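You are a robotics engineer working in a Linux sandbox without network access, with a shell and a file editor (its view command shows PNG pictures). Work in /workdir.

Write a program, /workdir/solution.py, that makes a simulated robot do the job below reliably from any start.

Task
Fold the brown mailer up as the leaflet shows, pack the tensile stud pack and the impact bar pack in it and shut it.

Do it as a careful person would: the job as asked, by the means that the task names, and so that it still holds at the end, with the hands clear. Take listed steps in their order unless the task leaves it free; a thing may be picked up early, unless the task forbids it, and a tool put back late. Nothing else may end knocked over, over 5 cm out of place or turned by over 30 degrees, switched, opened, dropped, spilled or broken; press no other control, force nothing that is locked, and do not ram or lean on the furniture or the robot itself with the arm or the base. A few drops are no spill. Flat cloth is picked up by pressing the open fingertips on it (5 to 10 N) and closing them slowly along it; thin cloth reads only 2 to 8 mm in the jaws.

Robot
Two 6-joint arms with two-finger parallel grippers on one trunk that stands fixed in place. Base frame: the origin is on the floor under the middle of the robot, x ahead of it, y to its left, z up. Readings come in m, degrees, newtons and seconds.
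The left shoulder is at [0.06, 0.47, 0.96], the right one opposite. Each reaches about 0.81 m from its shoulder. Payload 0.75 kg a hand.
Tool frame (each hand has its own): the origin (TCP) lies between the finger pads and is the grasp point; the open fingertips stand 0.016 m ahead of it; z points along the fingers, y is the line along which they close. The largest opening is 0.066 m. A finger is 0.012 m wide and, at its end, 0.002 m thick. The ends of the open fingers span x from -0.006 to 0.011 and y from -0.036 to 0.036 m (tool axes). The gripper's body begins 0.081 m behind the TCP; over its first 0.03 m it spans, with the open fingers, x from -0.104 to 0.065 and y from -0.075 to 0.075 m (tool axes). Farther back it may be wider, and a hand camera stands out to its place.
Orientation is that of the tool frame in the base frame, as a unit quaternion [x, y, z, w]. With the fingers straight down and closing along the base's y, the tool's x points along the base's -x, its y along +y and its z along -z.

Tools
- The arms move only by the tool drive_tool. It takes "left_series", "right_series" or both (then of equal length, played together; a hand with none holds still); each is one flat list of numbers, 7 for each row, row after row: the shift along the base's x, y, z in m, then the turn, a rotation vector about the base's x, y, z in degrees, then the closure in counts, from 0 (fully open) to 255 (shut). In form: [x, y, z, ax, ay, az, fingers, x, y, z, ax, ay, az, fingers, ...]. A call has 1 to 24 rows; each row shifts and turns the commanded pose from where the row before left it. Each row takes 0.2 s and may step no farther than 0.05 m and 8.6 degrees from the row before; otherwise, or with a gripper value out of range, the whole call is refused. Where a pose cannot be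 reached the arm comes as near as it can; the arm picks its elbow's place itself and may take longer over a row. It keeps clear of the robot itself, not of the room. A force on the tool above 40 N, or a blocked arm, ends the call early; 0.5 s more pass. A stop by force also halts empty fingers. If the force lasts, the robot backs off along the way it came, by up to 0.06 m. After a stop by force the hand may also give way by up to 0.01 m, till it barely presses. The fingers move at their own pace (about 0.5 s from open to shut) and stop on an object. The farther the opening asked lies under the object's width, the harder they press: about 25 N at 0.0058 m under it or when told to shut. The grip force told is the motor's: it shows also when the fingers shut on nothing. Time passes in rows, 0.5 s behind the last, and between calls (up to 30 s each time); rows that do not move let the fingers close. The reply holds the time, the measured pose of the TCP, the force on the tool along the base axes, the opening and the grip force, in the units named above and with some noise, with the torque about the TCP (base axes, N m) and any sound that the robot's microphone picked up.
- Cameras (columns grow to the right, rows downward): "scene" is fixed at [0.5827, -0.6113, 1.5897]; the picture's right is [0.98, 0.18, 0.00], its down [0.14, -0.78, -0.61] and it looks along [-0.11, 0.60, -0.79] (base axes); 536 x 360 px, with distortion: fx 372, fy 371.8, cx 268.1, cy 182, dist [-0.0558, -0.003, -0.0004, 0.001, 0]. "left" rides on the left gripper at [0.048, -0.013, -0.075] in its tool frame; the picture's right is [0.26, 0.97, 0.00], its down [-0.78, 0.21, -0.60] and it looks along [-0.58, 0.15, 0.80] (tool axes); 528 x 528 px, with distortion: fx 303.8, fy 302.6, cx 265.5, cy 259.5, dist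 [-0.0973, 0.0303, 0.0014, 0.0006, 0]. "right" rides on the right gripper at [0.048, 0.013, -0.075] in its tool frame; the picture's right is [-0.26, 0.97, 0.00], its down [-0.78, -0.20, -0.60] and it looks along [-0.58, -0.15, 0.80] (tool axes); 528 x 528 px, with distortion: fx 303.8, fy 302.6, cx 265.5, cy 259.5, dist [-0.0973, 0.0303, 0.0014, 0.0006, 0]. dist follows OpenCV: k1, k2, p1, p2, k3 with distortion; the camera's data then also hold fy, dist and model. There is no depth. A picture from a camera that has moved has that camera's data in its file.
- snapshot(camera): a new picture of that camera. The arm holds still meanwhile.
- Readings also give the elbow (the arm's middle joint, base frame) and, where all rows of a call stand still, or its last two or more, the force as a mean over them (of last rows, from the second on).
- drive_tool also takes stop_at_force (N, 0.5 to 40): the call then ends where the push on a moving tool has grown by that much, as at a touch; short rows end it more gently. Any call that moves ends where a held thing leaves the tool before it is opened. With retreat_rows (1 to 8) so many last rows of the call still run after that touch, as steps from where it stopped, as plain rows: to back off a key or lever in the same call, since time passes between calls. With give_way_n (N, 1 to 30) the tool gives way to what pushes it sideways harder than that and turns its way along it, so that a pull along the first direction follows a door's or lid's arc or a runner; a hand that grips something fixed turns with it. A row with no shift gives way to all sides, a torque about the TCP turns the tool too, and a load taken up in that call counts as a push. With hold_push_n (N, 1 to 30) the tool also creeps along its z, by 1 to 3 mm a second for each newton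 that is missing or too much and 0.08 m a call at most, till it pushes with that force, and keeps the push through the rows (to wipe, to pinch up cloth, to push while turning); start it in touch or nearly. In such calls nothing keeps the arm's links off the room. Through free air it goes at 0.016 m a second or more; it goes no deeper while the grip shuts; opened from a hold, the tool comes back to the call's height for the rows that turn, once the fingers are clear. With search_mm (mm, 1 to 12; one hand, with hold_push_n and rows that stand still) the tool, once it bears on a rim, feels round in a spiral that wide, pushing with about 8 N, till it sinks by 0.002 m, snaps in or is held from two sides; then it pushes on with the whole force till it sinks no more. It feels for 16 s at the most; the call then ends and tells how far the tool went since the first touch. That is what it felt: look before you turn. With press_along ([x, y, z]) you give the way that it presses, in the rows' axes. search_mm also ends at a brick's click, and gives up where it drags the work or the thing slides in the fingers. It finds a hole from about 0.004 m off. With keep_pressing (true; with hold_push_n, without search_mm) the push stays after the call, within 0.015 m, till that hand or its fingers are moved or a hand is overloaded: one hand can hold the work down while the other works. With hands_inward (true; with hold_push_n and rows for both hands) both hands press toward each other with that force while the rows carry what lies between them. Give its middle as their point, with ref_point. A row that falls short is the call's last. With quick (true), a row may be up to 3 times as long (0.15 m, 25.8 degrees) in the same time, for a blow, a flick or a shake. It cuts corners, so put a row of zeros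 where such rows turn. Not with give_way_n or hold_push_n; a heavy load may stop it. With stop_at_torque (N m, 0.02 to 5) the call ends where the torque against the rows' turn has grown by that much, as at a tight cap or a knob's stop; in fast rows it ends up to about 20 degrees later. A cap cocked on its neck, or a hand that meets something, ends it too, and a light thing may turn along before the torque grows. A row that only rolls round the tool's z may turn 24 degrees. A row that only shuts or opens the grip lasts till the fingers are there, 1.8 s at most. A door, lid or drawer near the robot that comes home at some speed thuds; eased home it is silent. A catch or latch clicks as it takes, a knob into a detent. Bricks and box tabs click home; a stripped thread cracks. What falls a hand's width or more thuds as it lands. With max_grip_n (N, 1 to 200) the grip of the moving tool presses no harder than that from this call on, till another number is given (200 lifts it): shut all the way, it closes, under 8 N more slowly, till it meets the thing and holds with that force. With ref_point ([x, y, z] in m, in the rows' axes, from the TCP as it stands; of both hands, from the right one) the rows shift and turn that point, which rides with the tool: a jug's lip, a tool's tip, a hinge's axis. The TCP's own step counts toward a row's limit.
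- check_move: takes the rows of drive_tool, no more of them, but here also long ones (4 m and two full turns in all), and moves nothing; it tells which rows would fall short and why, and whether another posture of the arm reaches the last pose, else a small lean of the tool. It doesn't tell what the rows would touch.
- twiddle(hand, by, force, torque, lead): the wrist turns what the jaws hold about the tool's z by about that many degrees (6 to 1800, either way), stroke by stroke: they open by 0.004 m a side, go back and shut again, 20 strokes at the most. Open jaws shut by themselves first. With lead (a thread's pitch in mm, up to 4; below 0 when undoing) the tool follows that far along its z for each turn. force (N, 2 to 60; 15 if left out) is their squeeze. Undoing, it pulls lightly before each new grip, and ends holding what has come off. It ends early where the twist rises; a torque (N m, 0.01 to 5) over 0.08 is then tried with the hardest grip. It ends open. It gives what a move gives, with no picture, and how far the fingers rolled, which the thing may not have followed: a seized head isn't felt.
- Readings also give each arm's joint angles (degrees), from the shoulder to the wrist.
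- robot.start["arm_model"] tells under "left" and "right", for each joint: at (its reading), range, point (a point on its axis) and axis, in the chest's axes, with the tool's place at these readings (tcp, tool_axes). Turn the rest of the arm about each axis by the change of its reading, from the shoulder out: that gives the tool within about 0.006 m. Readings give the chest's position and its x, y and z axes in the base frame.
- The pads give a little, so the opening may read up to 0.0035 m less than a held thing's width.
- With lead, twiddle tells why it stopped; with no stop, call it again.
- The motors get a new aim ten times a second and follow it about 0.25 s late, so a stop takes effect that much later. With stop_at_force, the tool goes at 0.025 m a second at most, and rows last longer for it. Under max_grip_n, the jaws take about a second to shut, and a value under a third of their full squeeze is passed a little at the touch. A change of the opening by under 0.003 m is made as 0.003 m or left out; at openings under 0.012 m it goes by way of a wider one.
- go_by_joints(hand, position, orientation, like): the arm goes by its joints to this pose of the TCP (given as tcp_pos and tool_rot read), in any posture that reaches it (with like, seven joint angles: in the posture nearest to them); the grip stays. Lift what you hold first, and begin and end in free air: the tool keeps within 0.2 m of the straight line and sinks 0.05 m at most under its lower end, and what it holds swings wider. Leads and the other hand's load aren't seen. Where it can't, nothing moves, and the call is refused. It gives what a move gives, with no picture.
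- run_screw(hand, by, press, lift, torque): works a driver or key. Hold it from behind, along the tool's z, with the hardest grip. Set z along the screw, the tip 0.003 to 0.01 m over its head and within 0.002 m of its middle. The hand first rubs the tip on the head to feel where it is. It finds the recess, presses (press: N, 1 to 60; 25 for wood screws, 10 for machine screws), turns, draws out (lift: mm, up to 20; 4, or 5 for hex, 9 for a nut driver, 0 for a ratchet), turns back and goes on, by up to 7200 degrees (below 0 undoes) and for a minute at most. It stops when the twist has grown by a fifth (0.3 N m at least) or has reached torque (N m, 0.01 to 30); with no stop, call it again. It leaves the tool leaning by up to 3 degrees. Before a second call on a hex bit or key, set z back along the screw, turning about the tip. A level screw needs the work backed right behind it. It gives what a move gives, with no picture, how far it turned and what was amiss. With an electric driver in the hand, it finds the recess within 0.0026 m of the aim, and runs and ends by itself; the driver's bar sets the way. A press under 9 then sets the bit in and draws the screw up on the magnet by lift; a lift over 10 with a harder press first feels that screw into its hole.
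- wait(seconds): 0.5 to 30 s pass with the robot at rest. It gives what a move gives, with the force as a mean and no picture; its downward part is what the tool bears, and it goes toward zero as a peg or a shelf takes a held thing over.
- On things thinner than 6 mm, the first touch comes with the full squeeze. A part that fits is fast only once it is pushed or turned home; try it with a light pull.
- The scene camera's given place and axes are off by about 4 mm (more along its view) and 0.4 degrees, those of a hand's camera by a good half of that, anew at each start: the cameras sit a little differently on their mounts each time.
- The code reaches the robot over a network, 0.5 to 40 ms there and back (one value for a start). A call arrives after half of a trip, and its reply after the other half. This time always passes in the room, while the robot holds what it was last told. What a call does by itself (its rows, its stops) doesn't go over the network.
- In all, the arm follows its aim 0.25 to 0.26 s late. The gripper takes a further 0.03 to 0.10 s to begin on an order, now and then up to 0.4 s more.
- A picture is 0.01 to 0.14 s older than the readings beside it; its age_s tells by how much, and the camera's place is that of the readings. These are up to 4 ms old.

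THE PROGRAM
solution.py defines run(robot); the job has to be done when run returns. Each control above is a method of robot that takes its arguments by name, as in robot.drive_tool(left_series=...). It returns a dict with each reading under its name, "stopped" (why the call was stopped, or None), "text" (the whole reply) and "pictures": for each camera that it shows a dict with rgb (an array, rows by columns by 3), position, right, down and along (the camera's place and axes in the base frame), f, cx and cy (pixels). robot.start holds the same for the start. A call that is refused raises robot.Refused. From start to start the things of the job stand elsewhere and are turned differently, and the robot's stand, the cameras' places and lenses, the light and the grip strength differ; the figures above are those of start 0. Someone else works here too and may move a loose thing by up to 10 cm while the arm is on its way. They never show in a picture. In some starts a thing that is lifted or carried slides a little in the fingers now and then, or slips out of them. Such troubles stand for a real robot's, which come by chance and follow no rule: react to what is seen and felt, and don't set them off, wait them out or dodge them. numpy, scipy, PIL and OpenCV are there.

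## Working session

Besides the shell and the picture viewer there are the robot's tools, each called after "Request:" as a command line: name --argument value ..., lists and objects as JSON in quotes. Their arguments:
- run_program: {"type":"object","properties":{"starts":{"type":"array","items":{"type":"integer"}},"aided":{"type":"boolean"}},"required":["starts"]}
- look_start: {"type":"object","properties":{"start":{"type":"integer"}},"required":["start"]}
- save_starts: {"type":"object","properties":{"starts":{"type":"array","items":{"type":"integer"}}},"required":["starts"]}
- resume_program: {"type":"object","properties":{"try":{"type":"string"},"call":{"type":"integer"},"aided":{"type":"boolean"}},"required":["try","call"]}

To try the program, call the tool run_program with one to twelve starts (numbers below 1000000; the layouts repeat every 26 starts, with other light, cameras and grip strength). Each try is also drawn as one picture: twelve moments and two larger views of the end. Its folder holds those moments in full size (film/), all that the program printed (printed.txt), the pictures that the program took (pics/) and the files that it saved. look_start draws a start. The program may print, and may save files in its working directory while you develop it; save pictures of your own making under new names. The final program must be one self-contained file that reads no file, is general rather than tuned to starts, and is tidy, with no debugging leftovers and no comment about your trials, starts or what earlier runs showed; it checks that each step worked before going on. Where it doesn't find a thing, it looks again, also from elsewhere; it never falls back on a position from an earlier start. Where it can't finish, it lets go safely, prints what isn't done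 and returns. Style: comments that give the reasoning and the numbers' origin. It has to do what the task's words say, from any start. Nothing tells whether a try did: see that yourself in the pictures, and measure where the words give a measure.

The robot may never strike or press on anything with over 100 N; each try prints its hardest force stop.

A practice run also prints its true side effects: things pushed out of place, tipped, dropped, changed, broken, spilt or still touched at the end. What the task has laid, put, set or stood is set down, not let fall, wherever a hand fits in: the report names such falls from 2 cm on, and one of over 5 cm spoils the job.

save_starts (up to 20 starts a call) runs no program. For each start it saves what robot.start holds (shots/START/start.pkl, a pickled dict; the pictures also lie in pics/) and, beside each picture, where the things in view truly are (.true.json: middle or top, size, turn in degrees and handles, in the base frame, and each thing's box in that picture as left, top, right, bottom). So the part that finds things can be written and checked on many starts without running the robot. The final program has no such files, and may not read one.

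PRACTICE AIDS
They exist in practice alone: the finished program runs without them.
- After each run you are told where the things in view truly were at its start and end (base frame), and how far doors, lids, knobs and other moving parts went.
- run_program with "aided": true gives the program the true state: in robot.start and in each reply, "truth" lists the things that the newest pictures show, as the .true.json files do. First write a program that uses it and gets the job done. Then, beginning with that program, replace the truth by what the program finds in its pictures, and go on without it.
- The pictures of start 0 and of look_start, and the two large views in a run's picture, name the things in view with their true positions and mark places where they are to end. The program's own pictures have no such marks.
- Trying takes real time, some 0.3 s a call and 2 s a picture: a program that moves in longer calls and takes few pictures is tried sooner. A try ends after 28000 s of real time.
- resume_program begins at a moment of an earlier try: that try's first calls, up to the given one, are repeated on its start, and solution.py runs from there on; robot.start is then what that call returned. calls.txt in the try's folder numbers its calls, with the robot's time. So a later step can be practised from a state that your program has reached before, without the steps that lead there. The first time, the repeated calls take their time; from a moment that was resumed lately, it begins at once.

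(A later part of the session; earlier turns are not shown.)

```bash
cd /workdir && grep -n "MARK\|=====\|FAILED\|look\|TRUE\|!!\|^move\|DONE\|SKIP" runs/112_start174/log.txt | cut -c1-260 | head -120; cat src/g_placing.py
```

```text
32:  see ten [562. -65. 757.] 53 in box [383.  61.  15.] mat [397. -11.  16.] board [537. -48.  53.] ('TRUE', array([561., -71., 756.]), -127.0, 0)
34:  see imp [485.  -7. 757.] 53 in box [288.  49.  15.] mat [303. -23.  16.] board [543. -51.  53.] ('TRUE', array([484., -13., 756.]), -127.0, 0)
35:79 travel:1038<go_to_lookout:1461<look:1504 l [-21.7 144.2 275. ] e[-1.3 -0.1 -1. ] F[ 2.3  0.1 -1.7] w66
36:80 travel:1038<go_to_lookout:1461<look:1504 r [185.9 -70.5 209.5] e[-1.4  0.4  1.7] F[0.4 0.3 2.1] w66
39:  look 84 box [245.6 160.3 -44.6] 
40:      TRUE [246. 156.] -45.0 tilt 0 
41:MARK make room call 84 t 168
42:===== make room call 84 t 168
54:  see ten [563. -66. 757.] 53 in box [385.  62.  15.] mat [399. -10.  16.] board [525. -37.  53.] ('TRUE', array([562., -72., 756.]), -127.0, 0)
56:  see imp [517. -31. 757.] 58 in box [327.  54.  15.] mat [341. -18.  16.] board [525. -37.  53.] ('TRUE', array([516., -36., 756.]), -122.0, 0)
57:101 travel:1038<go_to_lookout:1461<look:1504 l [-22.  143.5 274.7] e[-1.6 -0.8 -1.3] F[ 1.4  0.1 -1.3] w66
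58:102 travel:1038<go_to_lookout:1461<look:1504 r [188.1 -73.6 208.2] e[ 0.8 -2.7  0.4] F[-0.4  1.   1.8] w66
61:  look 106 box [245.4 160.  -44.5] 
62:      TRUE [246. 156.] -45.0 tilt 0 
63:DONE make room
64:MARK bring the impact bar pack within reach call 106 t 207
65:===== bring the impact bar pack within reach call 106 t 207
68:  see imp [517. -31. 757.] 58 in box [327.  54.  15.] mat [341. -18.  16.] board [525. -37.  53.] ('TRUE', array([516., -36., 756.]), -122.0, 0)
70:  see ten [563. -66. 757.] 53 in box [385.  62.  15.] mat [399. -10.  16.] board [525. -37.  53.] ('TRUE', array([562., -72., 756.]), -127.0, 0)
71:move aside imp 14 [ 530. -200.  747.] 0
95:  see imp [ 530. -199.  747.] 0 in box [455. -56.   5.] mat [ 469. -128.    6.] board [525. -37.  53.] ('TRUE', array([ 529., -204.,  748.]), 180.0, 0)
96:move in imp 2 [362.  19. 752.] 5
97:DONE bring the impact bar pack within reach
98:MARK bring the tensile stud pack within reach call 138 t 257
99:===== bring the tensile stud pack within reach call 138 t 257
103:  see ten [563. -66. 757.] 53 in box [385.  62.  15.] mat [399. -10.  16.] board [525. -37.  53.] ('TRUE', array([562., -72., 756.]), -127.0, 0)
105:  see imp [ 530. -199.  747.] 0 in box [455. -56.   5.] mat [ 469. -128.    6.] board [525. -37.  53.] ('TRUE', array([ 529., -204.,  748.]), 180.0, 0)
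106:move aside ten 3 [ 605. -230.  747.] 60
126:  see ten [ 607. -230.  747.] 60 in box [531. -24.   5.] mat [545. -96.   7.] board [525. -37.  53.] ('TRUE', array([ 605., -236.,  748.]), -120.0, 0)
127:move in ten 29 [373.  51. 752.] -85
128:DONE bring the tensile stud pack within reach
129:MARK loosen the front wall call 169 t 295
130:===== loosen the front wall call 169 t 295
151:191 travel:1038<go_to_lookout:1461<look:1504 r [ 215.5 -112.8  128.3] e[1.2 0.7 2.4] F[-0.6  0.2 -1.1] w66
154:  look 194 box [246.4 160.7 -44.6] 
155:      TRUE [246. 156.] -45.0 tilt 0 
165:204 travel:1038<go_to_lookout:1461<look:1504 r [ 214.6 -112.1  127.6] e[0.  1.  1.7] F[-0.3  0.4 -1.5] w66
168:  look 207 box [246.  160.8 -44.6] 
169:      TRUE [246. 156.] -45.0 tilt 0 
182:220 travel:1038<go_to_lookout:1461<look:1504 r [ 214.4 -113.3  126.4] e[0.  0.1 0.5] F[-0.2  1.3 -0.7] w66
185:  look 223 box [245.9 161.3 -44.6] 
186:      TRUE [246. 156.] -45.0 tilt 0 
187:FAILED 223 the front wall stays flat ['action:3542', 'loosen_front:2085', 'repeat_until:54', 'need:37']
192:228 travel:1038<go_to_lookout:1461<look:1504 l [-40.2 149.  271.3] e[-2.3  0.  -0.2] F[ 2.1 -0.8 -2.1] w66
193:229 travel:1038<go_to_lookout:1461<look:1504 r [ 211.5 -137.1   81.6] e[-0.4 -0.4 -1.4] F[ 0.8 -1.5  2.5] w66
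196:  look 233 box [246.4 159.9 -44.2] 
197:      TRUE [247. 155.] -45.0 tilt 0 
198:===== loosen the front wall call 233 t 395
215:251 travel:1038<go_to_lookout:1461<look:1504 r [ 215.3 -114.5  127. ] e[1.7 0.1 1. ] F[-1.3  2.7 -2.2] w66
218:  look 254 box [247.2 160.4 -44.5] 
219:      TRUE [247. 155.] -44.0 tilt 0 
229:264 travel:1038<go_to_lookout:1461<look:1504 r [ 215.1 -113.3  127. ] e[1.  0.4 1. ] F[-0.7  1.1 -1.3] w66
232:  look 267 box [247.4 159.9 -44.2] 
233:      TRUE [247. 155.] -44.0 tilt 0 
243:277 travel:1038<go_to_lookout:1461<look:1504 r [ 213.6 -114.4  127.6] e[0.2 0.3 1.6] F[-0.3 -0.6 -1.3] w66
246:  look 280 box [247.4 160.3 -44.1] front=7
247:      TRUE [248. 155.] -44.0 tilt 0 front wall=9
249:282 travel:1038<go_to_lookout:1461<look:1504 l [-35.4 151.3 274.9] e[1.5 2.  3.4] F[ 1.7 -0.2 -1.6] w66
250:283 travel:1038<go_to_lookout:1461<look:1504 r [ 214.3 -115.4  125. ] e[ 1.  -0.3 -1. ] F[-0.3  0.   0.6] w66
253:  look 287 box [246.2 159.6 -44. ] front=10
254:      TRUE [247. 155.] -44.0 tilt 0 front wall=9
255:DONE loosen the front wall
256:MARK raise the back wall call 287 t 481
276:308 travel:1038<go_to_lookout:1461<look:1504 l [ -7.6 164.8 266.5] e[-0.5  0.3  0.8] F[ 2.5 -0.4 -3.6] w66
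277:309 travel:1038<go_to_lookout:1461<look:1504 r [ 149.3 -127.7  202.1] e[-0.6  1.6  0.2] F[ 0.   1.  -0.8] w66
280:  look 313 box [247.1 149.4 -40.6] front=10
281:      TRUE [248. 145.] -41.0 tilt 0 front wall=9
295:328 travel:1038<go_to_lookout:1461<look:1504 l [-54.6 187.2 243.8] e[-0.1 -0.6  0.8] F[ 1.1  0.5 -0.7] w66
296:329 travel:1038<go_to_lookout:1461<look:1504 r [185.4 -55.4 219.2] e[-0.4  0.9  2.5] F[-0.9  3.8 -3.9] w66
299:  look 333 box [238.4 136.8 -42.3] front=9
300:      TRUE [239. 132.] -43.0 tilt 0 front wall=9
320:354 travel:1038<go_to_lookout:1461<look:1504 l [-69.1 132.2 272.8] e[ 2.3 -0.1  0.9] F[-0.3  0.8  1.1] w66
321:355 travel:1038<go_to_lookout:1461<look:1504 r [222.6  18.  194.7] e[0.  0.4 3. ] F[-2.2  2.1 -2.2] w66
324:  look 359 box [251.3 165.2 -63.4] front=10
325:      TRUE [252. 160.] -64.0 tilt 0 front wall=9
340:375 travel:1038<go_to_lookout:1461<look:1504 l [-70.8 134.4 273.3] e[-1.   0.6  1.6] F[ 2.9  0.7 -3.6] w66
341:376 travel:1038<go_to_lookout:1461<look:1504 r [200.3 -36.2 208.9] e[-0.1  2.9  1.1] F[-0.4  0.4 -1.8] w66
344:  look 380 box [254.6 172.1 -56.5] front=9
345:      TRUE [256. 167.] -57.0 tilt 0 front wall=9
361:397 travel:1038<go_to_lookout:1461<look:1504 l [-68.  134.8 272.6] e[1.8 1.  0.9] F[ 0.8  0.1 -3.5] w66
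362:398 travel:1038<go_to_lookout:1461<look:1504 r [ 198.6 -101.5  171.5] e[-1.1  0.9  2.4] F[-2.1  3.7 -5.2] w66
365:  look 402 box [254.8 173.8 -55.2] front=10
366:      TRUE [256. 169.] -56.0 tilt 0 front wall=9
367:===== raise the back wall call 402 t 689
368:FAILED 402 there is no room for the left hand ['action:3542', 'raise_back:1975', 'plan:1001', 'need:37']
373:407 travel:1038<go_to_lookout:1461<look:1504 l [-88.9 171.6 244.5] e[1.4 0.6 1.5] F[-0.1  0.3  0.2] w66
374:408 travel:1038<go_to_lookout:1461<look:1504 r [252.7 -34.3 116.8] e[-0.1  0.7  0.5] F[-0.7  2.3 -0.7] w66
377:  look 412 box [254.9 173.5 -55.3] front=9
378:      TRUE [256. 169.] -56.0 tilt 0 front wall=9
394:429 travel:1038<go_to_lookout:1461<look:1504 l [-69.5 135.6 270.8] e[ 0.3  1.8 -0.9] F[-0.2 -1.2 -3.4] w66
395:430 travel:1038<go_to_lookout:1461<look:1504 r [ 199.  -100.1  170.4] e[-0.8  2.4  1.2] F[-2.5  4.1 -5.5] w66
398:  look 434 box [255.3 174.1 -55. ] front=10
399:      TRUE [256. 169.] -55.0 tilt 0 front wall=9
411:447 travel:1038<go_to_lookout:1461<look:1504 l [-69.3 132.9 271.2] e[ 0.5 -0.9 -0.5] F[1.  1.1 0.9] w66
412:448 travel:1038<go_to_lookout:1461<look:1504 r [199.2 -99.5 171.6] e[-0.6  2.9  2.4] F[-1.2  1.4 -4.3] w66
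415:  look 452 box [255.3 174.2 -55.1] front=10
416:      TRUE [256. 169.] -55.0 tilt 0 front wall=9
429:466 travel:1038<go_to_lookout:1461<look:1504 l [-69.4 133.8 271.1] e[ 0.4 -0.  -0.6] F[ 0.5  0.3 -0.3] w66
430:467 travel:1038<go_to_lookout:1461<look:1504 r [ 198.3 -100.   171.7] e[-1.4  2.4  2.6] F[-4.   6.9 -8.3] w66
433:  look 471 box [255.5 174.9 -54.5] front=9
434:      TRUE [257. 170.] -55.0 tilt 0 front wall=9
448:486 travel:1038<go_to_lookout:1461<look:1504 l [-69.5 133.4 272.4] e[ 0.2 -0.4  0.7] F[ 2.4  0.9 -4.4] w66
449:487 travel:1038<go_to_lookout:1461<look:1504 r [ 199.6 -100.2  170.8] e[-0.2  2.2  1.7] F[-1.3  2.  -2.1] w66
452:  look 491 box [255.3 174.8 -54.6] front=10
453:      TRUE [257. 170.] -55.0 tilt 0 front wall=9
465:504 travel:1038<go_to_lookout:1461<look:1504 l [-69.9 132.1 271.6] e[-0.1 -1.7 -0.1] F[0.6 1.  0.7] w66
466:505 travel:1038<go_to_lookout:1461<look:1504 r [200.1 -99.9 170.8] e[0.4 2.5 1.7] F[-3.2  4.4 -6.5] w66
469:  look 509 box [255.5 174.7 -54.5] front=10
470:      TRUE [257. 170.] -55.0 tilt 0 front wall=9
471:===== raise the back wall call 509 t 880
472:FAILED 509 there is no room for the left hand ['action:3542', 'raise_back:1975', 'plan:1001', 'need:37']
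477:514 travel:1038<go_to_lookout:1461<look:1504 l [-87.  171.7 244.4] e[ 1.4 -0.4  1.5] F[0.1 1.2 1.7] w66
478:515 travel:1038<go_to_lookout:1461<look:1504 r [253.6 -37.8 115.9] e[ 1.5  0.2 -0.4] F[-0.5 -0.3 -0.6] w66
481:  look 519 box [255.6 174.2 -54.6] front=9
482:      TRUE [257. 170.] -55.0 tilt 0 front wall=9
496:534 travel:1038<go_to_lookout:1461<look:1504 l [-69.9 133.7 271.7] e[-0.1 -0.1  0. ] F[-0.4 -0.5 -1.6] w66
497:535 travel:1038<go_to_lookout:1461<look:1504 r [ 199.1 -100.1  171.8] e[-0.7  2.4  2.6] F[-3.7  6.5 -5.4] w66
500:  look 539 box [255.6 175.  -54.6] front=9
501:      TRUE [257. 170.] -55.0 tilt 0 front wall=9
515:554 travel:1038<go_to_lookout:1461<look:1504 l [-70.1 133.1 271.8] e[-0.3 -0.6  0.1] F[-0.7 -0.   1.3] w66
# ----------------------------------------------------------------------------------------------------------------------
# Where the mailer lies. The arms reach round it only in some places, so it is moved between the stages of the job.
# ----------------------------------------------------------------------------------------------------------------------

STAGES = ('loosen', 'back', 'front', 'sides', 'close')
# The ranges (lowest, highest, tolerance) of x, y and yaw in which the planner finds room for a stage's moves.
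WORKPLACES = dict(on_the_way=((260, 395, 10), (10, 200, 10), (-180, 180, 1)),
                  back=((240, 385, 10), (10, 235, 10), (-66, -8, 3)),
                  front=((335, 390, 8), (10, 210, 12), (-66, -46, 3)),
                  sides=((345, 385, 10), (25, 120, 10), (-94, -85, 2)),
                  close=((365, 385, 12), (35, 62, 10), (-88, -80, 3)))
PLACE_LOW, PLACE_STEP, PLACE_COUNT = vec(235, 5, -98), vec(10, 10, 4), (18, 24, 23)  # the places that are weighed


def laid(places, *points):
    """Points (x, y) of the box frame, with the mailer at each of these places (rows of x, y, yaw)."""
    x, y = vec(*points)[:, :2].T
    c, s = cos(places[:, 2:]), sin(places[:, 2:])
    return np.stack([places[:, :1] + c * x - s * y, places[:, 1:2] + s * x + c * y, 0 * c * x + BENCH_HEIGHT + 8], -1)


def footprint(angles):
    T = panel_poses(angles)
    points = np.vstack([apply(T[name], fill_points(panel.outline, 18, 999)) for name, panel in PANELS.items()])
    return points[points[:, 2] < 25]


def low_things_gap(cell, places, *points):
    return np.min([box_gap(laid(places, *points), T, half + EZ * 20).min(1) for T, half in cell.low_things()], 0)


def plate_gap(places, ear):
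    """By how much an ear misses the trunk's plate while its wall is folded."""
    points = np.vstack([card_points(IDENTITY, {PANELS[ear].parent: angle}, [ear]) for angle in range(30, 150, 6)])
    hull = cv2.convexHull(np.float32(points[points[:, 2] > 27, :2]))[:, 0]  # lower points pass under the plate
    return laid(places, *hull)[..., 0].min(1) - PLATE_EDGE


def place_cost(cell, places, stage):
    """How badly each of these places suits a stage."""
    def on_mat(*points):
        return apply(inverse(cell.mat), laid(places, *points))[..., :2]

    def beyond(value, tolerance, low=-np.inf, high=np.inf):
        return (outside(value, low, high) / tolerance) ** 2

    if stage == 'loosen':
        # Some spot of the front edge should overhang the mat and be clear of the trunk.
        spots = [(x, -FRONT_END) for x in FRONT_PRY_XS]
        x, y, _ = np.moveaxis(laid(places, *spots), -1, 0)
        cost = np.minimum(beyond(on_mat(*spots)[..., 1], 3, high=-221), 7) + beyond(x - .3 * np.maximum(y, 0), 5, 205)
        return cost.min(1) + np.minimum(place_cost(cell, places, 'back'), 8)
    cost = sum(beyond(value, tolerance, *span) for value, (*span, tolerance) in zip(places.T, WORKPLACES[stage]))
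    # The base has to rest on the bench, and on the mat where it is held down.
    cost = (cost + beyond(on_mat((BASE_X, -BASE_Y), (-BASE_X, -BASE_Y))[..., 1].min(1), 15, BENCH_EDGE - 30)
            + beyond(on_mat((60, 0), (-60, 0))[..., 1].min(1), 10, BENCH_EDGE + 20)
            + beyond(abs(on_mat((0, 0))[:, 0]).max(1), 25, high=160))
    if stage == 'back':  # the hand works at the wing's edge, between the leaflet and its own shoulder
        edge = wing_edge().point
        return (cost + beyond(on_mat(edge)[:, 0, 1], 5, high=118) + beyond(plate_gap(places, LEFT.back_ear), 10, -8)
                + beyond(norm(laid(places, edge)[:, 0, :2] - SHOULDER['left'][:2], axis=1), 10, 240))
    # The lid leans back towards the leaflet.
    cost = cost + beyond(on_mat((-137, 140), (137, 140))[..., 1].max(1), 10, high=215 if stage == 'front' else 170)
    if stage == 'front':
        cost = (cost + beyond(places @ (1, 1, 3), 15, 0, 344) + beyond(plate_gap(places, LEFT.front_ear), 2, 8)
                + beyond(low_things_gap(cell, places, (80, -135)), 8, 25))
    if stage == 'sides':  # an edge right at the mat's rim is hard to pry
        at_rim = abs(abs(on_mat((SIDE_END, 0), (-SIDE_END, 0))).max(2) - 193) < 11
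        cost = cost + 1.5 * at_rim.sum(1) + beyond(low_things_gap(cell, places, (235, 0)), 10, 30)
    return cost


def choose_place(cell, stages, shunned):
    """The way to where the mailer should lie for the first of these stages, and for the later ones if that costs
    little: no pose if it can stay, else one or two. `shunned` holds (pose, cost) of places found wanting."""
    here, outline = place_of(cell.box), footprint(cell.angles)
    places = PLACE_LOW + PLACE_STEP * np.indices(PLACE_COUNT).reshape(3, -1).T
    gaps = np.concatenate([low_things_gap(cell, some, *outline) for some in np.array_split(places, 20)])
    gap_here = low_things_gap(cell, here[None], *outline)[0]

    def apart(a, b):
        return norm((a - b) * (1, 1, 2.5), axis=-1)

    def cost_of(rows):
        now, *later = [place_cost(cell, rows, stage) for stage in stages]
        return (now + sum(np.minimum(cost, 3) * .6 for cost in later)
                + sum(c * np.exp(-(apart(rows, place_of(T)) / 30) ** 2) for T, c in shunned))

    def passes(a, b):
        """Whether the straight way keeps off the board and the packs."""
        way = np.moveaxis((a + (b - a) * np.linspace(.1, 1, 10)[:, None, None] - PLACE_LOW) / PLACE_STEP, -1, 0)
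        least = ndimage.map_coordinates(gaps.reshape(PLACE_COUNT), way, order=1, mode='nearest').min(0)
        return least >= min(gap_here - 1.5, 10)

    cost = cost_of(places) + (outside(gaps, 20) / 8) ** 2 + BLOCKED * (gaps < 5) + 2 + apart(places, here) / 150
    staying = cost_of(here[None])[0] + (outside(gap_here, 12) / 8) ** 2 * (cell.angles['back'] > 60)
    stopovers = places[passes(here, places) & (place_cost(cell, places, 'on_the_way') < 2)]
    for i in np.argsort(cost)[:300]:
        if cost[i] >= staying:
            break
        if passes(here, places[i][None])[0]:
            return [cell.lying_at(*places[i])]
        via = stopovers[passes(stopovers, places[i])]
        if len(via):
            return [cell.lying_at(*via[(apart(via, here) + apart(via, places[i])).argmin()]), cell.lying_at(*places[i])]
    return []


def rehearse(cell, stage, box):
    """The planner's cost for a stage's tightest move, with the mailer at this pose and the arms parked."""
    ahead = copy.copy(cell)
    ahead.box, ahead.arms = box, {hand: copy.copy(arm) for hand, arm in cell.arms.items()}
    for hand, arm in ahead.arms.items():
        arm.q_goal = arm.chain.posture(PARK[hand]) - arm.offset
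    if stage == 'loosen':
        return plan_front_pry(ahead).cost
    if stage == 'front':
        return plan_front_sweep(ahead).cost * .8  # the sum of two hands' costs
    ways = []
    if stage == 'back':
        ways = [('left', heave_way(6, 0)), ('left', back_way(38, 0))]
    if stage == 'sides':
        ways = [(side.hand, ear_way(ahead, side, name)) for side in SIDES for name in open_ears(ahead, side)]
    return max((plan_turning(ahead, hand, way, avoid=()).cost for hand, way in ways), default=0)


def slide_blank(cell, target):
    """Both hands press on the flat blank and slide it: card on the mat has a friction of 0.35, fingers on card more."""
    start, press, hands = cell.box, 13, [Hand(cell, name) for name in HANDS]
    steps = int(norm(apply(target - start, (EX * 128, -EX * 128)), axis=1).max() / 25) + 1
    boxes = [between(start, target, share) for share in np.linspace(0, 1, steps + 1)]
    routes, avoid = [], ()
    for hand, side in zip(hands, SIDES):
        spots = [(side.sign * x, y, abs(x - 128) / 30 + abs(y) / 40) for x in (30, 70, 128, 185) for y in (-30, 0, 30)]
        way = [hold_way(spots, force=press, box=box)[k]
               for box, k in ((start, 0), (start, 2), (boxes[steps // 2], 2), (target, 2), (target, 0))]
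        routes.append(hand.plan(way, rigid=True, avoid=avoid))
        avoid = hand.room_for(routes[-1][:2])
    spots, seats, drags = [route[1].point for route in routes], [], np.zeros((2, 3))
    for hand, route, spot in zip(hands, routes, spots):
        hand.arrive(route[:1])
        if not seats:
            glance(cell, hand.other.name)
        touch_down(hand, spot, press)
        seats.append(inverse(start) @ hand.pose_at((*spot[:2], hand.point[2])))
    for before, after in zip(boxes, boxes[1:]):
        goals = {}
        for hand, spot, seat, drag in zip(hands, spots, seats, drags):
            way = apply(after - before, spot) @ start[:3, :3]
            force = .35 * press * way / max(norm(way), 4) + drag - EZ * press
            goals[hand.name] = [Goal(between(before, after, .15) @ seat, force), Goal(after @ seat, force)]
        cell.move(goals, speed=40)
        drags = np.clip(drags + [.5 * (hand.force - hand.arm.push @ start[:3, :3]) * LEVEL for hand in hands], -2, 2)
    for arm in cell.arms.values():
        arm.q_goal = arm.q
    cell.move({hand: [Goal(arm.goal, -EZ * press), Goal(arm.goal, ZERO), Goal(arm.goal @ shift(-EZ * 15)),
                      Goal(arm.goal @ shift(-EZ * 70))] for hand, arm in cell.arms.items()}, speed=80, free=True)
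    cell.box = target
    look(cell, slack=30)


def tow_way(cell, target):
    """The mailer is taken by its front wall once that stands, else by its lid, and moved just clear of the mat."""
    states = [({}, shift(EZ * rise) @ between(cell.box, target, share))
              for share, rise in ((0, 0), (0, 2.5), (.33, 2.5), (.67, 2.5), (1, 2.5), (1, 0))]
    away = [(back, ZERO) for back in (0, 35, 70)]
    if cell.angles['front'] > 65:
        grasps = [((x, -99), (sin(g), cos(g)), (g / 30) ** 2 + abs(x) / 60)
                  for x in (-55, -28, 28, 55) for g in range(-50, 51, 10)]
        return pinch_way(cell, 'front', grasps, states, away)
    grasps = [((sign * 60, 226), (-sign * sin(g), -cos(g)), (g / 40) ** 2)
              for sign in (-1, 1) for g in range(-20, 81, 10)]
    return pinch_way(cell, 'lid', grasps, states, away, (100, 60), touch=('tuck',) + WINGS)


def tow_mailer(cell, target):
    """Moves the mailer with either hand, all the way or as far as one grasp allows."""
    options = []
    for share in (1, .66, .4):
        for name in HANDS:
            goal = between(cell.box, target, share)
            route = plan_rigid(cell, name, tow_way(cell, goal), avoid=())
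            options.append((route.cost + 40 * (1 - share), Hand(cell, name), route, goal))
        if min(option[0] for option in options) < 25:
            break
    cost, hand, route, goal = min(options, key=lambda option: option[0])
    need(cost < 1.5 * BLOCKED, 'there is no room to take hold of the mailer')
    hand.other.park()
    close_in(hand, route, hand.name)
    hand.follow(route[3:9], 70, turn=20, free=True, hold=1)
    cell.box = goal
    hand.release()
    hand.follow(route[10:], 80, free=True)
    look(cell, slack=20)


def close_in(hand, route, watcher):
    """Takes hold of a panel along the first stations of a pinch_way."""
    hand.arrive(route[:2])
    glance(hand.cell, watcher)
    hand.follow(route[2:3], 80, free=True)
    hand.settle()
    hand.pinch()


def position(cell, stage):
    if stage == 'close' and cell.angles['lid'] > 25:  # the lid already covers the wall to take hold of
        return
    shunned, moves = [], 0
    while moves < 5:
        way = choose_place(cell, STAGES[STAGES.index(stage):], shunned)
        target = way[-1] if way else cell.box
        if len(shunned) < 7 and not any(np.allclose(target, T) for T, _ in shunned):
            cost = rehearse(cell, stage, target)
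            if cost > 70:
                shunned.append((target, min(cost - 50, 200) / 6))
                continue
        if not way:
            return
        (tow_mailer if cell.angles['back'] > 60 else slide_blank)(cell, way[0])
        moves += 1
```

View /workdir/runs/112_start174/film.png

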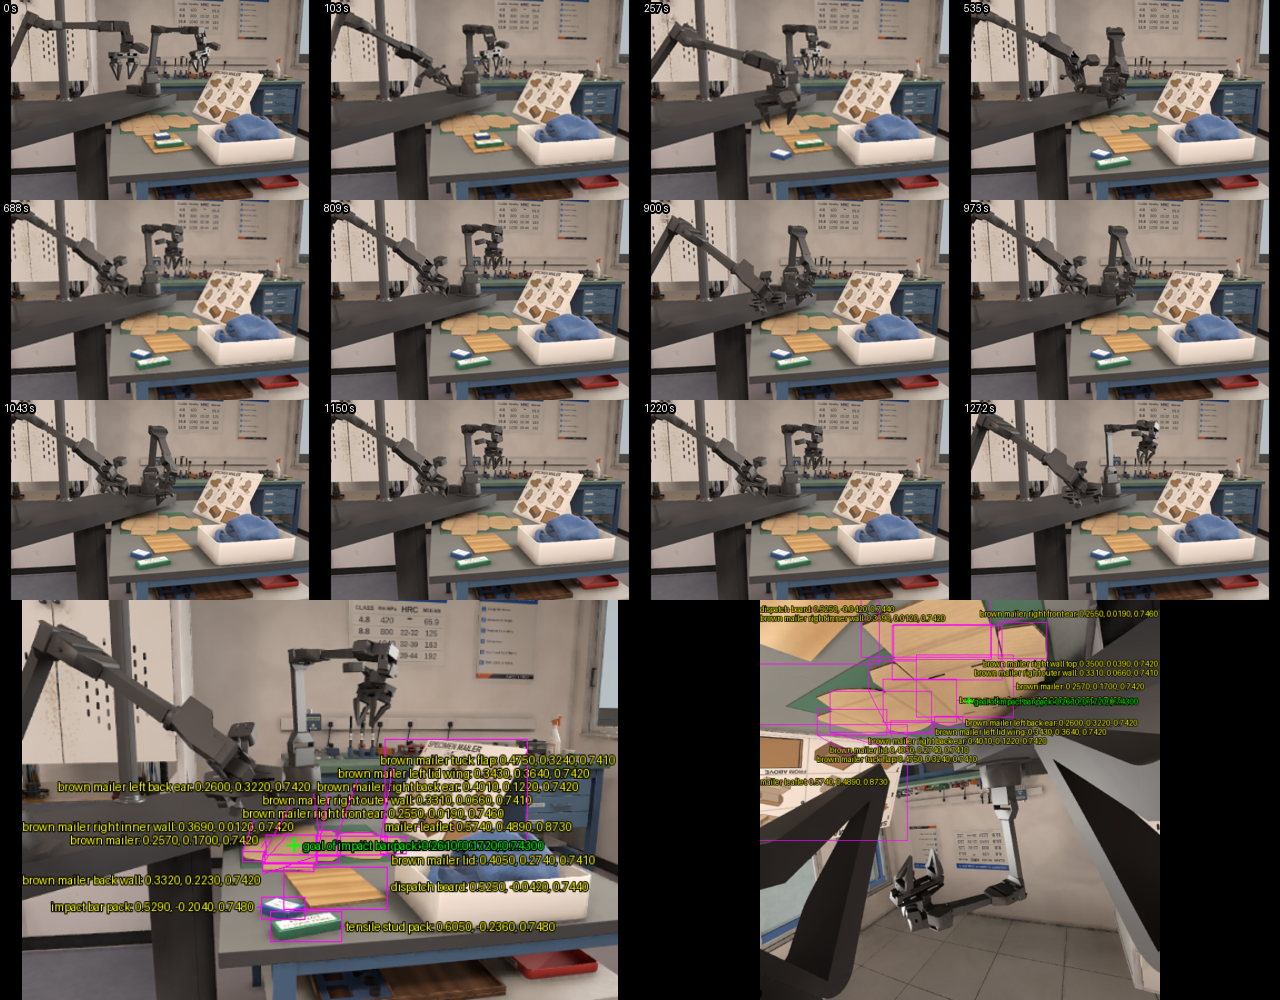

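```bash
cd /workdir && sed -n '41,63p;129,156p;198,247p' runs/112_start174/log.txt | cut -c1-200
```

```text
MARK make room call 84 t 168
===== make room call 84 t 168
85 travel:1038<park:1042<push_board:3166 l [-39.1 155.  263.5] e[ 2.1 -0.5  1.2] F[-1.7  0.1 -0.8] w66
86 travel:1038<arrive:1055<push_along:2899 r [211.1 -16.7  64.7] e[-44.9 -60.8   5.5] F[ 13.3 -37.6  69.1] w0
87 travel:1038<arrive:1055<push_along:2899 r [255.   43.4  57.2] e[-1.1 -0.7 -2. ] F[-0.   0.6  2. ] w0
88 arrive:1057<push_along:2899<push_board:3168 r [254.2  43.9  21.7] e[1.2 0.2 1.4] F[-0.3  0.7 -0.6] w0
89 settle:1049<arrive:1058<push_along:2899 r [253.6  45.2  22. ] e[0.6 1.5 1.8] F[ 0.  -2.1  0.4] w0
90 settle:1049<arrive:1058<push_along:2899 r [252.8  45.1  21.7] e[-0.3  1.4  1.4] F[ 0.2 -2.5  1. ] w0
91 settle:1049<arrive:1058<push_along:2899 r [253.1  44.1  21.2] e[0.1 0.5 1. ] F[ 0.  -0.3 -0.1] w0
92 push_along:2901<push_board:3168<make_room:3174 r [257.6  44.5   9.3] e[0.5 0.3 5.1] F[ 1.5 -1.  -0.2] w0
93 push_along:2901<push_board:3168<make_room:3174 r [294.3  51.3   7.8] e[5.3 2.8 5.2] F[ 0.6 -1.6 -0.3] w0
94 push_along:2901<push_board:3168<make_room:3174 r [287.3  48.6  56. ] e[ 0.   0.3 -1.1] F[-0.  -0.6  1.5] w0
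95 travel:1038<view_pack:2677<see_pack:2701 r [409.7  47.8 115.7] e[-0.9 -0.4 -0.4] F[ 0.9  5.1 -2. ] w66
  see ten [563. -66. 757.] 53 in box [385.  62.  15.] mat [399. -10.  16.] board [525. -37.  53.] ('TRUE', array([562., -72., 756.]), -127.0, 0)
98 travel:1038<view_pack:2677<see_pack:2701 r [316.1  35.6 113.8] e[ 0.4 -0.1 -2.3] F[-0.1 -3.1  1.8] w66
  see imp [517. -31. 757.] 58 in box [327.  54.  15.] mat [341. -18.  16.] board [525. -37.  53.] ('TRUE', array([516., -36., 756.]), -122.0, 0)
101 travel:1038<go_to_lookout:1461<look:1504 l [-22.  143.5 274.7] e[-1.6 -0.8 -1.3] F[ 1.4  0.1 -1.3] w66
102 travel:1038<go_to_lookout:1461<look:1504 r [188.1 -73.6 208.2] e[ 0.8 -2.7  0.4] F[-0.4  1.   1.8] w66
    share track 0.9 612 [245.4 160.1 -44.6]
    share track 0.91 611 [245.4 160.  -44.5]
  look 106 box [245.4 160.  -44.5] 
      TRUE [246. 156.] -45.0 tilt 0 
DONE make room
MARK loosen the front wall call 169 t 295
===== loosen the front wall call 169 t 295
170 travel:1038<arrive:1055<hold_along:1728 l [58.  37.5 66.3] e[-1.1  0.   0.4] F[ 3.4 -0.8 -4.9] w0
171 travel:1038<arrive:1055<hold_along:1728 l [58.1 37.7 64.1] e[-1.1  0.2 -1.7] F[-0.3 -0.2 -0.7] w0
172 arrive:1057<hold_along:1728<loosen_front:2078 l [66.6 21.2 31.4] e[-1.6 -0.6  1.2] F[-1.2  0.5 -0.6] w0
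173 settle:1049<arrive:1058<hold_along:1728 l [68.1 21.8 30.3] e[-0.1 -0.   0.1] F[ 1.3 -0.2  0.9] w0
    share fitted 0.95 220 [246.3 159.5 -44.6]
176 touch_down:1720<hold_along:1730<loosen_front:2078 l [75.9  9.4  9.6] e[ 0.9 -0.6  0.1] F[-2.2  0.9  3.1] w0
177 touch_down:1722<hold_along:1730<loosen_front:2078 l [76.2  9.3  3.6] e[ 1.2 -0.7  0.2] F[ 1.4 -0.1 -1. ] w0
178 touch_down:1723<hold_along:1730<loosen_front:2078 l [77.1  9.5  2.7] e[ 2.1 -0.5 -0.8] F[ -0.1   0.5 -16.4] w0
179 travel:1038<arrive:1055<pry:1806 r [  72.7 -129.9   69.8] e[-2.3 -0.5  1.2] F[0.6 0.4 0.7] w66
180 arrive:1057<pry:1806<pry_front:2081 l [77.1  9.5  2.7] e[ 2.1 -0.5 -0.8] F[ -0.1   0.5 -16.4] w0 r [  76.  -129.3    6.9] e[ 1.   0.1 -0.7] F[-0.7  0.7 -1.1] w66
181 settle:1049<arrive:1058<pry:1806 r [  75.7 -128.6    7.1] e[ 0.7  0.8 -0.5] F[-0.3 -0.2 -0.7] w66
182 settle:1049<arrive:1058<pry:1806 r [  75.5 -128.4    8.2] e[0.5 1.  0.6] F[-0.2 -0.1 -0.4] w66
183 settle:1049<arrive:1058<pry:1806 r [  75.4 -128.4    8.3] e[0.4 1.  0.7] F[-0.2 -0.1 -0.4] w66
184 pry:1807<pry_front:2081<loosen_front:2085 l [77.1  9.6  2.6] e[ 2.1 -0.4 -0.8] F[ -0.1   0.4 -16.5] w0 r [  75.8 -131.1   -0.6] e[ 0.8 -1.7  1.8] F[-0.8  1.5 -3.8] w66
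185 pry:1812<pry_front:2081<loosen_front:2085 l [77.   9.5  2.8] e[ 2.  -0.5 -0.7] F[ -0.6  -6.3 -13.8] w0 r [  77.3 -119.9   -0.4] e[ 2.3 -1.   0.2] F[ 0.1  8.7 -1.8] w66
186 pry:1818<pry_front:2081<loosen_front:2085 l [77.   9.4  2.9] e[ 2.  -0.6 -0.6] F[ -0.8  -6.2 -14.2] w0 r [  77.5 -120.1    0.8] e[ 0.2 -0.2  0.3] F[1.  7.9 2.2] w66
187 pry:1827<pry_front:2081<loosen_front:2085 l [77.   9.3  2.9] e[ 2.  -0.7 -0.6] F[ -0.3  -5.4 -15.2] w0 r [ 93.2 -93.8  38.2] e[15.7 15.   4. ] F[-0.9 -1.5 -0.6] w66
188 pry:1830<pry_front:2081<loosen_front:2085 l [77.1  9.3  2.9] e[ 2.1 -0.7 -0.6] F[ -0.3  -4.1 -15.9] w0 r [ 91.3 -84.6  49.1] e[13.8  8.3 -0.1] F[-0.9 -0.1 -0.4] w66
189 pry:1831<pry_front:2081<loosen_front:2085 l [77.2  9.4  2.7] e[ 2.2 -0.6 -0.7] F[ -0.6   0.7 -13.9] w0 r [  76.8 -127.9   26.9] e[-0.8 -0.8  1.2] F[ 1.4 -1.8  2.2] w66
190 leave:1065<pry:1832<pry_front:2081 l [77.1  9.5  2.7] e[ 2.1 -0.5 -0.7] F[ -0.5   0.7 -13.6] w0 r [  76.8 -128.4   86. ] e[-0.7 -1.3  0.3] F[ 0.9 -0.6  1.8] w66
191 travel:1038<go_to_lookout:1461<look:1504 r [ 215.5 -112.8  128.3] e[1.2 0.7 2.4] F[-0.6  0.2 -1.1] w66
    share track 0.89 333 [246.  161.7 -44.9]
    share track 0.91 417 [246.4 160.7 -44.6]
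  look 194 box [246.4 160.7 -44.6] 
      TRUE [246. 156.] -45.0 tilt 0 
195 travel:1038<arrive:1055<pry:1806 r [  75.2 -130.3   66. ] e[ 0.2 -0.9 -2.6] F[0.1 0.3 1.3] w66
===== loosen the front wall call 233 t 395
234 travel:1038<arrive:1055<hold_along:1728 l [56.8 35.5 63.1] e[-2.3 -2.  -2.7] F[-2.4  1.6  6.9] w0
235 arrive:1057<hold_along:1728<loosen_front:2078 l [71.4 21.7 32.7] e[ 3.3 -0.1  2.4] F[ 1.9 -0.4 -3.1] w0
236 settle:1049<arrive:1058<hold_along:1728 l [68.5 21.7 29.5] e[ 0.3 -0.1 -0.7] F[-4.4  1.1  3.1] w0
    share fitted 0.91 396 [247.2 159.9 -44.4]
239 touch_down:1720<hold_along:1730<loosen_front:2078 l [75.4  9.6  9.8] e[ 0.4 -0.4  0.3] F[-3.2  0.8 -1.2] w0
240 touch_down:1722<hold_along:1730<loosen_front:2078 l [75.8  9.4  3.9] e[ 0.8 -0.6  0.4] F[-1.5  0.5 -1.9] w0
241 touch_down:1723<hold_along:1730<loosen_front:2078 l [76.3  9.5  2.8] e[ 1.3 -0.5 -0.7] F[ -1.5   0.8 -16. ] w0
242 travel:1038<arrive:1055<pry:1806 r [  74.9 -129.9   67.9] e[-0.1 -0.5 -0.7] F[ 0.9 -1.4  2.5] w66
243 arrive:1057<pry:1806<pry_front:2081 l [76.3  9.4  2.8] e[ 1.3 -0.6 -0.7] F[ -0.6   0.7 -15.6] w0 r [  74.9 -129.7    7.5] e[-0.1 -0.3 -0.1] F[-0.6  0.9 -1.8] w66
244 pry:1807<pry_front:2081<loosen_front:2085 l [76.3  9.5  2.8] e[ 1.3 -0.5 -0.7] F[ -0.4   0.6 -15.4] w0 r [  76.  -130.    -0.4] e[ 1.  -0.6  2. ] F[-0.7  1.5 -3.8] w66
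245 pry:1812<pry_front:2081<loosen_front:2085 l [76.1  9.3  2.9] e[ 1.1 -0.7 -0.5] F[  0.2  -6.4 -15.4] w0 r [  77.  -120.7   -0.5] e[ 2.  -1.8 -0.1] F[-0.2  9.9 -2.1] w66
246 pry:1818<pry_front:2081<loosen_front:2085 l [76.   9.4  2.9] e[ 1.  -0.6 -0.5] F[  0.5  -6.5 -14.4] w0 r [  76.9 -120.7   -0.3] e[-0.1  0.  -0.6] F[0.8 8.5 2.3] w66
247 pry:1827<pry_front:2081<loosen_front:2085 l [76.1  9.3  3. ] e[ 1.1 -0.7 -0.5] F[  0.4  -5.5 -14.3] w0 r [ 91.3 -93.7  39. ] e[14.5 15.8  4.8] F[-1.6  0.7 -2.1] w66
248 pry:1830<pry_front:2081<loosen_front:2085 l [76.2  9.3  2.9] e[ 1.2 -0.7 -0.6] F[  0.5  -4.1 -14.4] w0 r [ 88.3 -83.1  49.5] e[11.5 10.5  0.4] F[-0.5 -0.3 -0.8] w66
249 pry:1831<pry_front:2081<loosen_front:2085 l [76.3  9.5  2.9] e[ 1.3 -0.5 -0.6] F[  0.7   0.5 -12.5] w0 r [  75.5 -128.    27.1] e[-1.4 -0.2  1.5] F[ 1.1 -0.8  2.3] w66
250 leave:1065<pry:1832<pry_front:2081 l [76.3  9.5  2.9] e[ 1.3 -0.5 -0.6] F[  0.1   0.7 -11.5] w0 r [  74.9 -128.7   86.7] e[-2.  -1.   1.1] F[ 1.1 -0.7  1.6] w66
251 travel:1038<go_to_lookout:1461<look:1504 r [ 215.3 -114.5  127. ] e[1.7 0.1 1. ] F[-1.3  2.7 -2.2] w66
    share track 0.91 338 [247.  161.6 -44.7]
    share track 0.93 417 [247.2 160.4 -44.5]
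  look 254 box [247.2 160.4 -44.5] 
      TRUE [247. 155.] -44.0 tilt 0 
255 travel:1038<arrive:1055<pry:1806 r [  74.1 -130.3   68. ] e[-0.9 -0.9 -0.6] F[-0.   1.1  0.2] w66
256 arrive:1057<pry:1806<pry_front:2081 l [76.1  8.9  2.9] e[ 1.3 -0.5 -0.6] F[  0.1   0.8 -10.6] w0 r [  75.7 -129.2    8.3] e[0.7 0.2 0.7] F[ 0.8 -2.1  1.1] w66
257 pry:1807<pry_front:2081<loosen_front:2085 l [76.   9.   2.8] e[ 1.3 -0.4 -0.7] F[  0.2   0.7 -10.2] w0 r [  76.7 -131.    -0.5] e[ 1.7 -1.6  1.9] F[-2.3  3.6 -7. ] w66
258 pry:1812<pry_front:2081<loosen_front:2085 l [75.9  8.9  3. ] e[ 1.2 -0.5 -0.5] F[ -0.6  -6.1 -11.8] w0 r [  76.6 -121.    -0.5] e[ 1.6 -2.1 -0. ] F[-0.5 10.3 -3.8] w66
259 pry:1818<pry_front:2081<loosen_front:2085 l [75.9  8.8  3. ] e[ 1.2 -0.7 -0.5] F[  0.1  -6.4 -14.9] w0 r [  76.5 -121.1   -0.4] e[-0.1 -0.2 -0.7] F[1.3 7.4 3.2] w66
260 pry:1827<pry_front:2081<loosen_front:2085 l [75.9  8.6  3.1] e[ 1.2 -0.9 -0.4] F[  1.   -5.6 -16. ] w0 r [ 92.3 -93.9  36.7] e[15.8 15.9  2.6] F[-1.  -1.6 -0.7] w66
261 pry:1830<pry_front:2081<loosen_front:2085 l [76.   8.7  3. ] e[ 1.3 -0.8 -0.5] F[  0.5  -4.  -13.4] w0 r [ 91.1 -83.7  48.1] e[14.6  9.8 -1.4] F[-1.  -0.4  0.4] w66
262 pry:1831<pry_front:2081<loosen_front:2085 l [76.   8.8  2.9] e[ 1.3 -0.7 -0.6] F[  0.7   0.7 -11.6] w0 r [  76.2 -128.7   24.9] e[-0.3 -0.6 -0.7] F[ 0.8 -1.2  1.9] w66
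263 leave:1065<pry:1832<pry_front:2081 l [75.9  8.7  2.9] e[ 1.2 -0.7 -0.6] F[  0.8   0.7 -11.3] w0 r [  75.9 -129.7   83.9] e[-0.5 -1.6 -1.7] F[ 1.5 -2.   3.1] w66
264 travel:1038<go_to_lookout:1461<look:1504 r [ 215.1 -113.3  127. ] e[1.  0.4 1. ] F[-0.7  1.1 -1.3] w66
    share track 0.9 338 [247.1 160.8 -44.4]
    share track 0.92 417 [247.4 159.9 -44.2]
  look 267 box [247.4 159.9 -44.2] 
      TRUE [247. 155.] -44.0 tilt 0 
268 travel:1038<arrive:1055<pry:1806 r [  74.9 -130.3   67.4] e[-0.1 -0.9 -1.2] F[0.1 0.2 0.5] w66
269 arrive:1057<pry:1806<pry_front:2081 l [75.6  8.6  2.9] e[ 1.3 -0.7 -0.6] F[  1.    0.6 -10.7] w0 r [  74.7 -130.3    7.3] e[-0.3 -0.9 -0.3] F[ 0.5 -0.5  0.9] w66
270 pry:1807<pry_front:2081<loosen_front:2085 l [75.6  8.7  2.8] e[ 1.3 -0.6 -0.7] F[  1.1   0.6 -10.2] w0 r [  76.5 -128.7   -0.5] e[1.5 0.7 1.9] F[-0.4 -0.5 -3.6] w66
271 pry:1812<pry_front:2081<loosen_front:2085 l [75.6  8.6  2.9] e[ 1.2 -0.7 -0.6] F[  0.2  -6.2 -11.5] w0 r [  77.  -120.8   -0.4] e[ 2.  -1.9  0. ] F[-1.  11.3 -4. ] w66
272 pry:1818<pry_front:2081<loosen_front:2085 l [75.5  8.6  3. ] e[ 1.1 -0.7 -0.5] F[ -0.2  -6.1 -11.6] w0 r [  77.1 -120.9   -0.4] e[ 0.1 -0.1 -0.7] F[1.4 7.2 3.4] w66
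273 pry:1827<pry_front:2081<loosen_front:2085 l [75.5  8.3  3.1] e[ 1.2 -1.  -0.4] F[  1.1  -5.5 -13.7] w0 r [  77.  -115.1   26.2] e[-0.1 -5.4 -8. ] F[2.4 6.1 5.6] w66
274 pry:1830<pry_front:2081<loosen_front:2085 l [75.5  8.2  3.1] e[ 1.1 -1.1 -0.4] F[  1.2  -4.7 -13.1] w0 r [ 91.1 -91.8  39.3] e[14.  11.5 -2.2] F[-0.3 -1.6  1.5] w66
275 pry:1831<pry_front:2081<loosen_front:2085 l [75.7  8.4  3. ] e[ 1.3 -0.9 -0.5] F[  0.3   0.9 -10.4] w0 r [  77.  -127.1   25.5] e[-0.2  0.8 -0.2] F[ 0.7 -1.2  1.3] w66
276 leave:1065<pry:1832<pry_front:2081 l [75.7  8.4  3. ] e[ 1.3 -0.9 -0.5] F[  0.1   0.9 -10.8] w0 r [  77.2 -128.8   84.6] e[ 0.  -0.9 -1.1] F[ 1.3 -2.1  3. ] w66
277 travel:1038<go_to_lookout:1461<look:1504 r [ 213.6 -114.4  127.6] e[0.2 0.3 1.6] F[-0.3 -0.6 -1.3] w66
    share track 0.89 334 [247.3 161.  -44.3]
    share track 0.92 413 [247.4 160.3 -44.1]
  look 280 box [247.4 160.3 -44.1] front=7
      TRUE [248. 155.] -44.0 tilt 0 front wall=9
```

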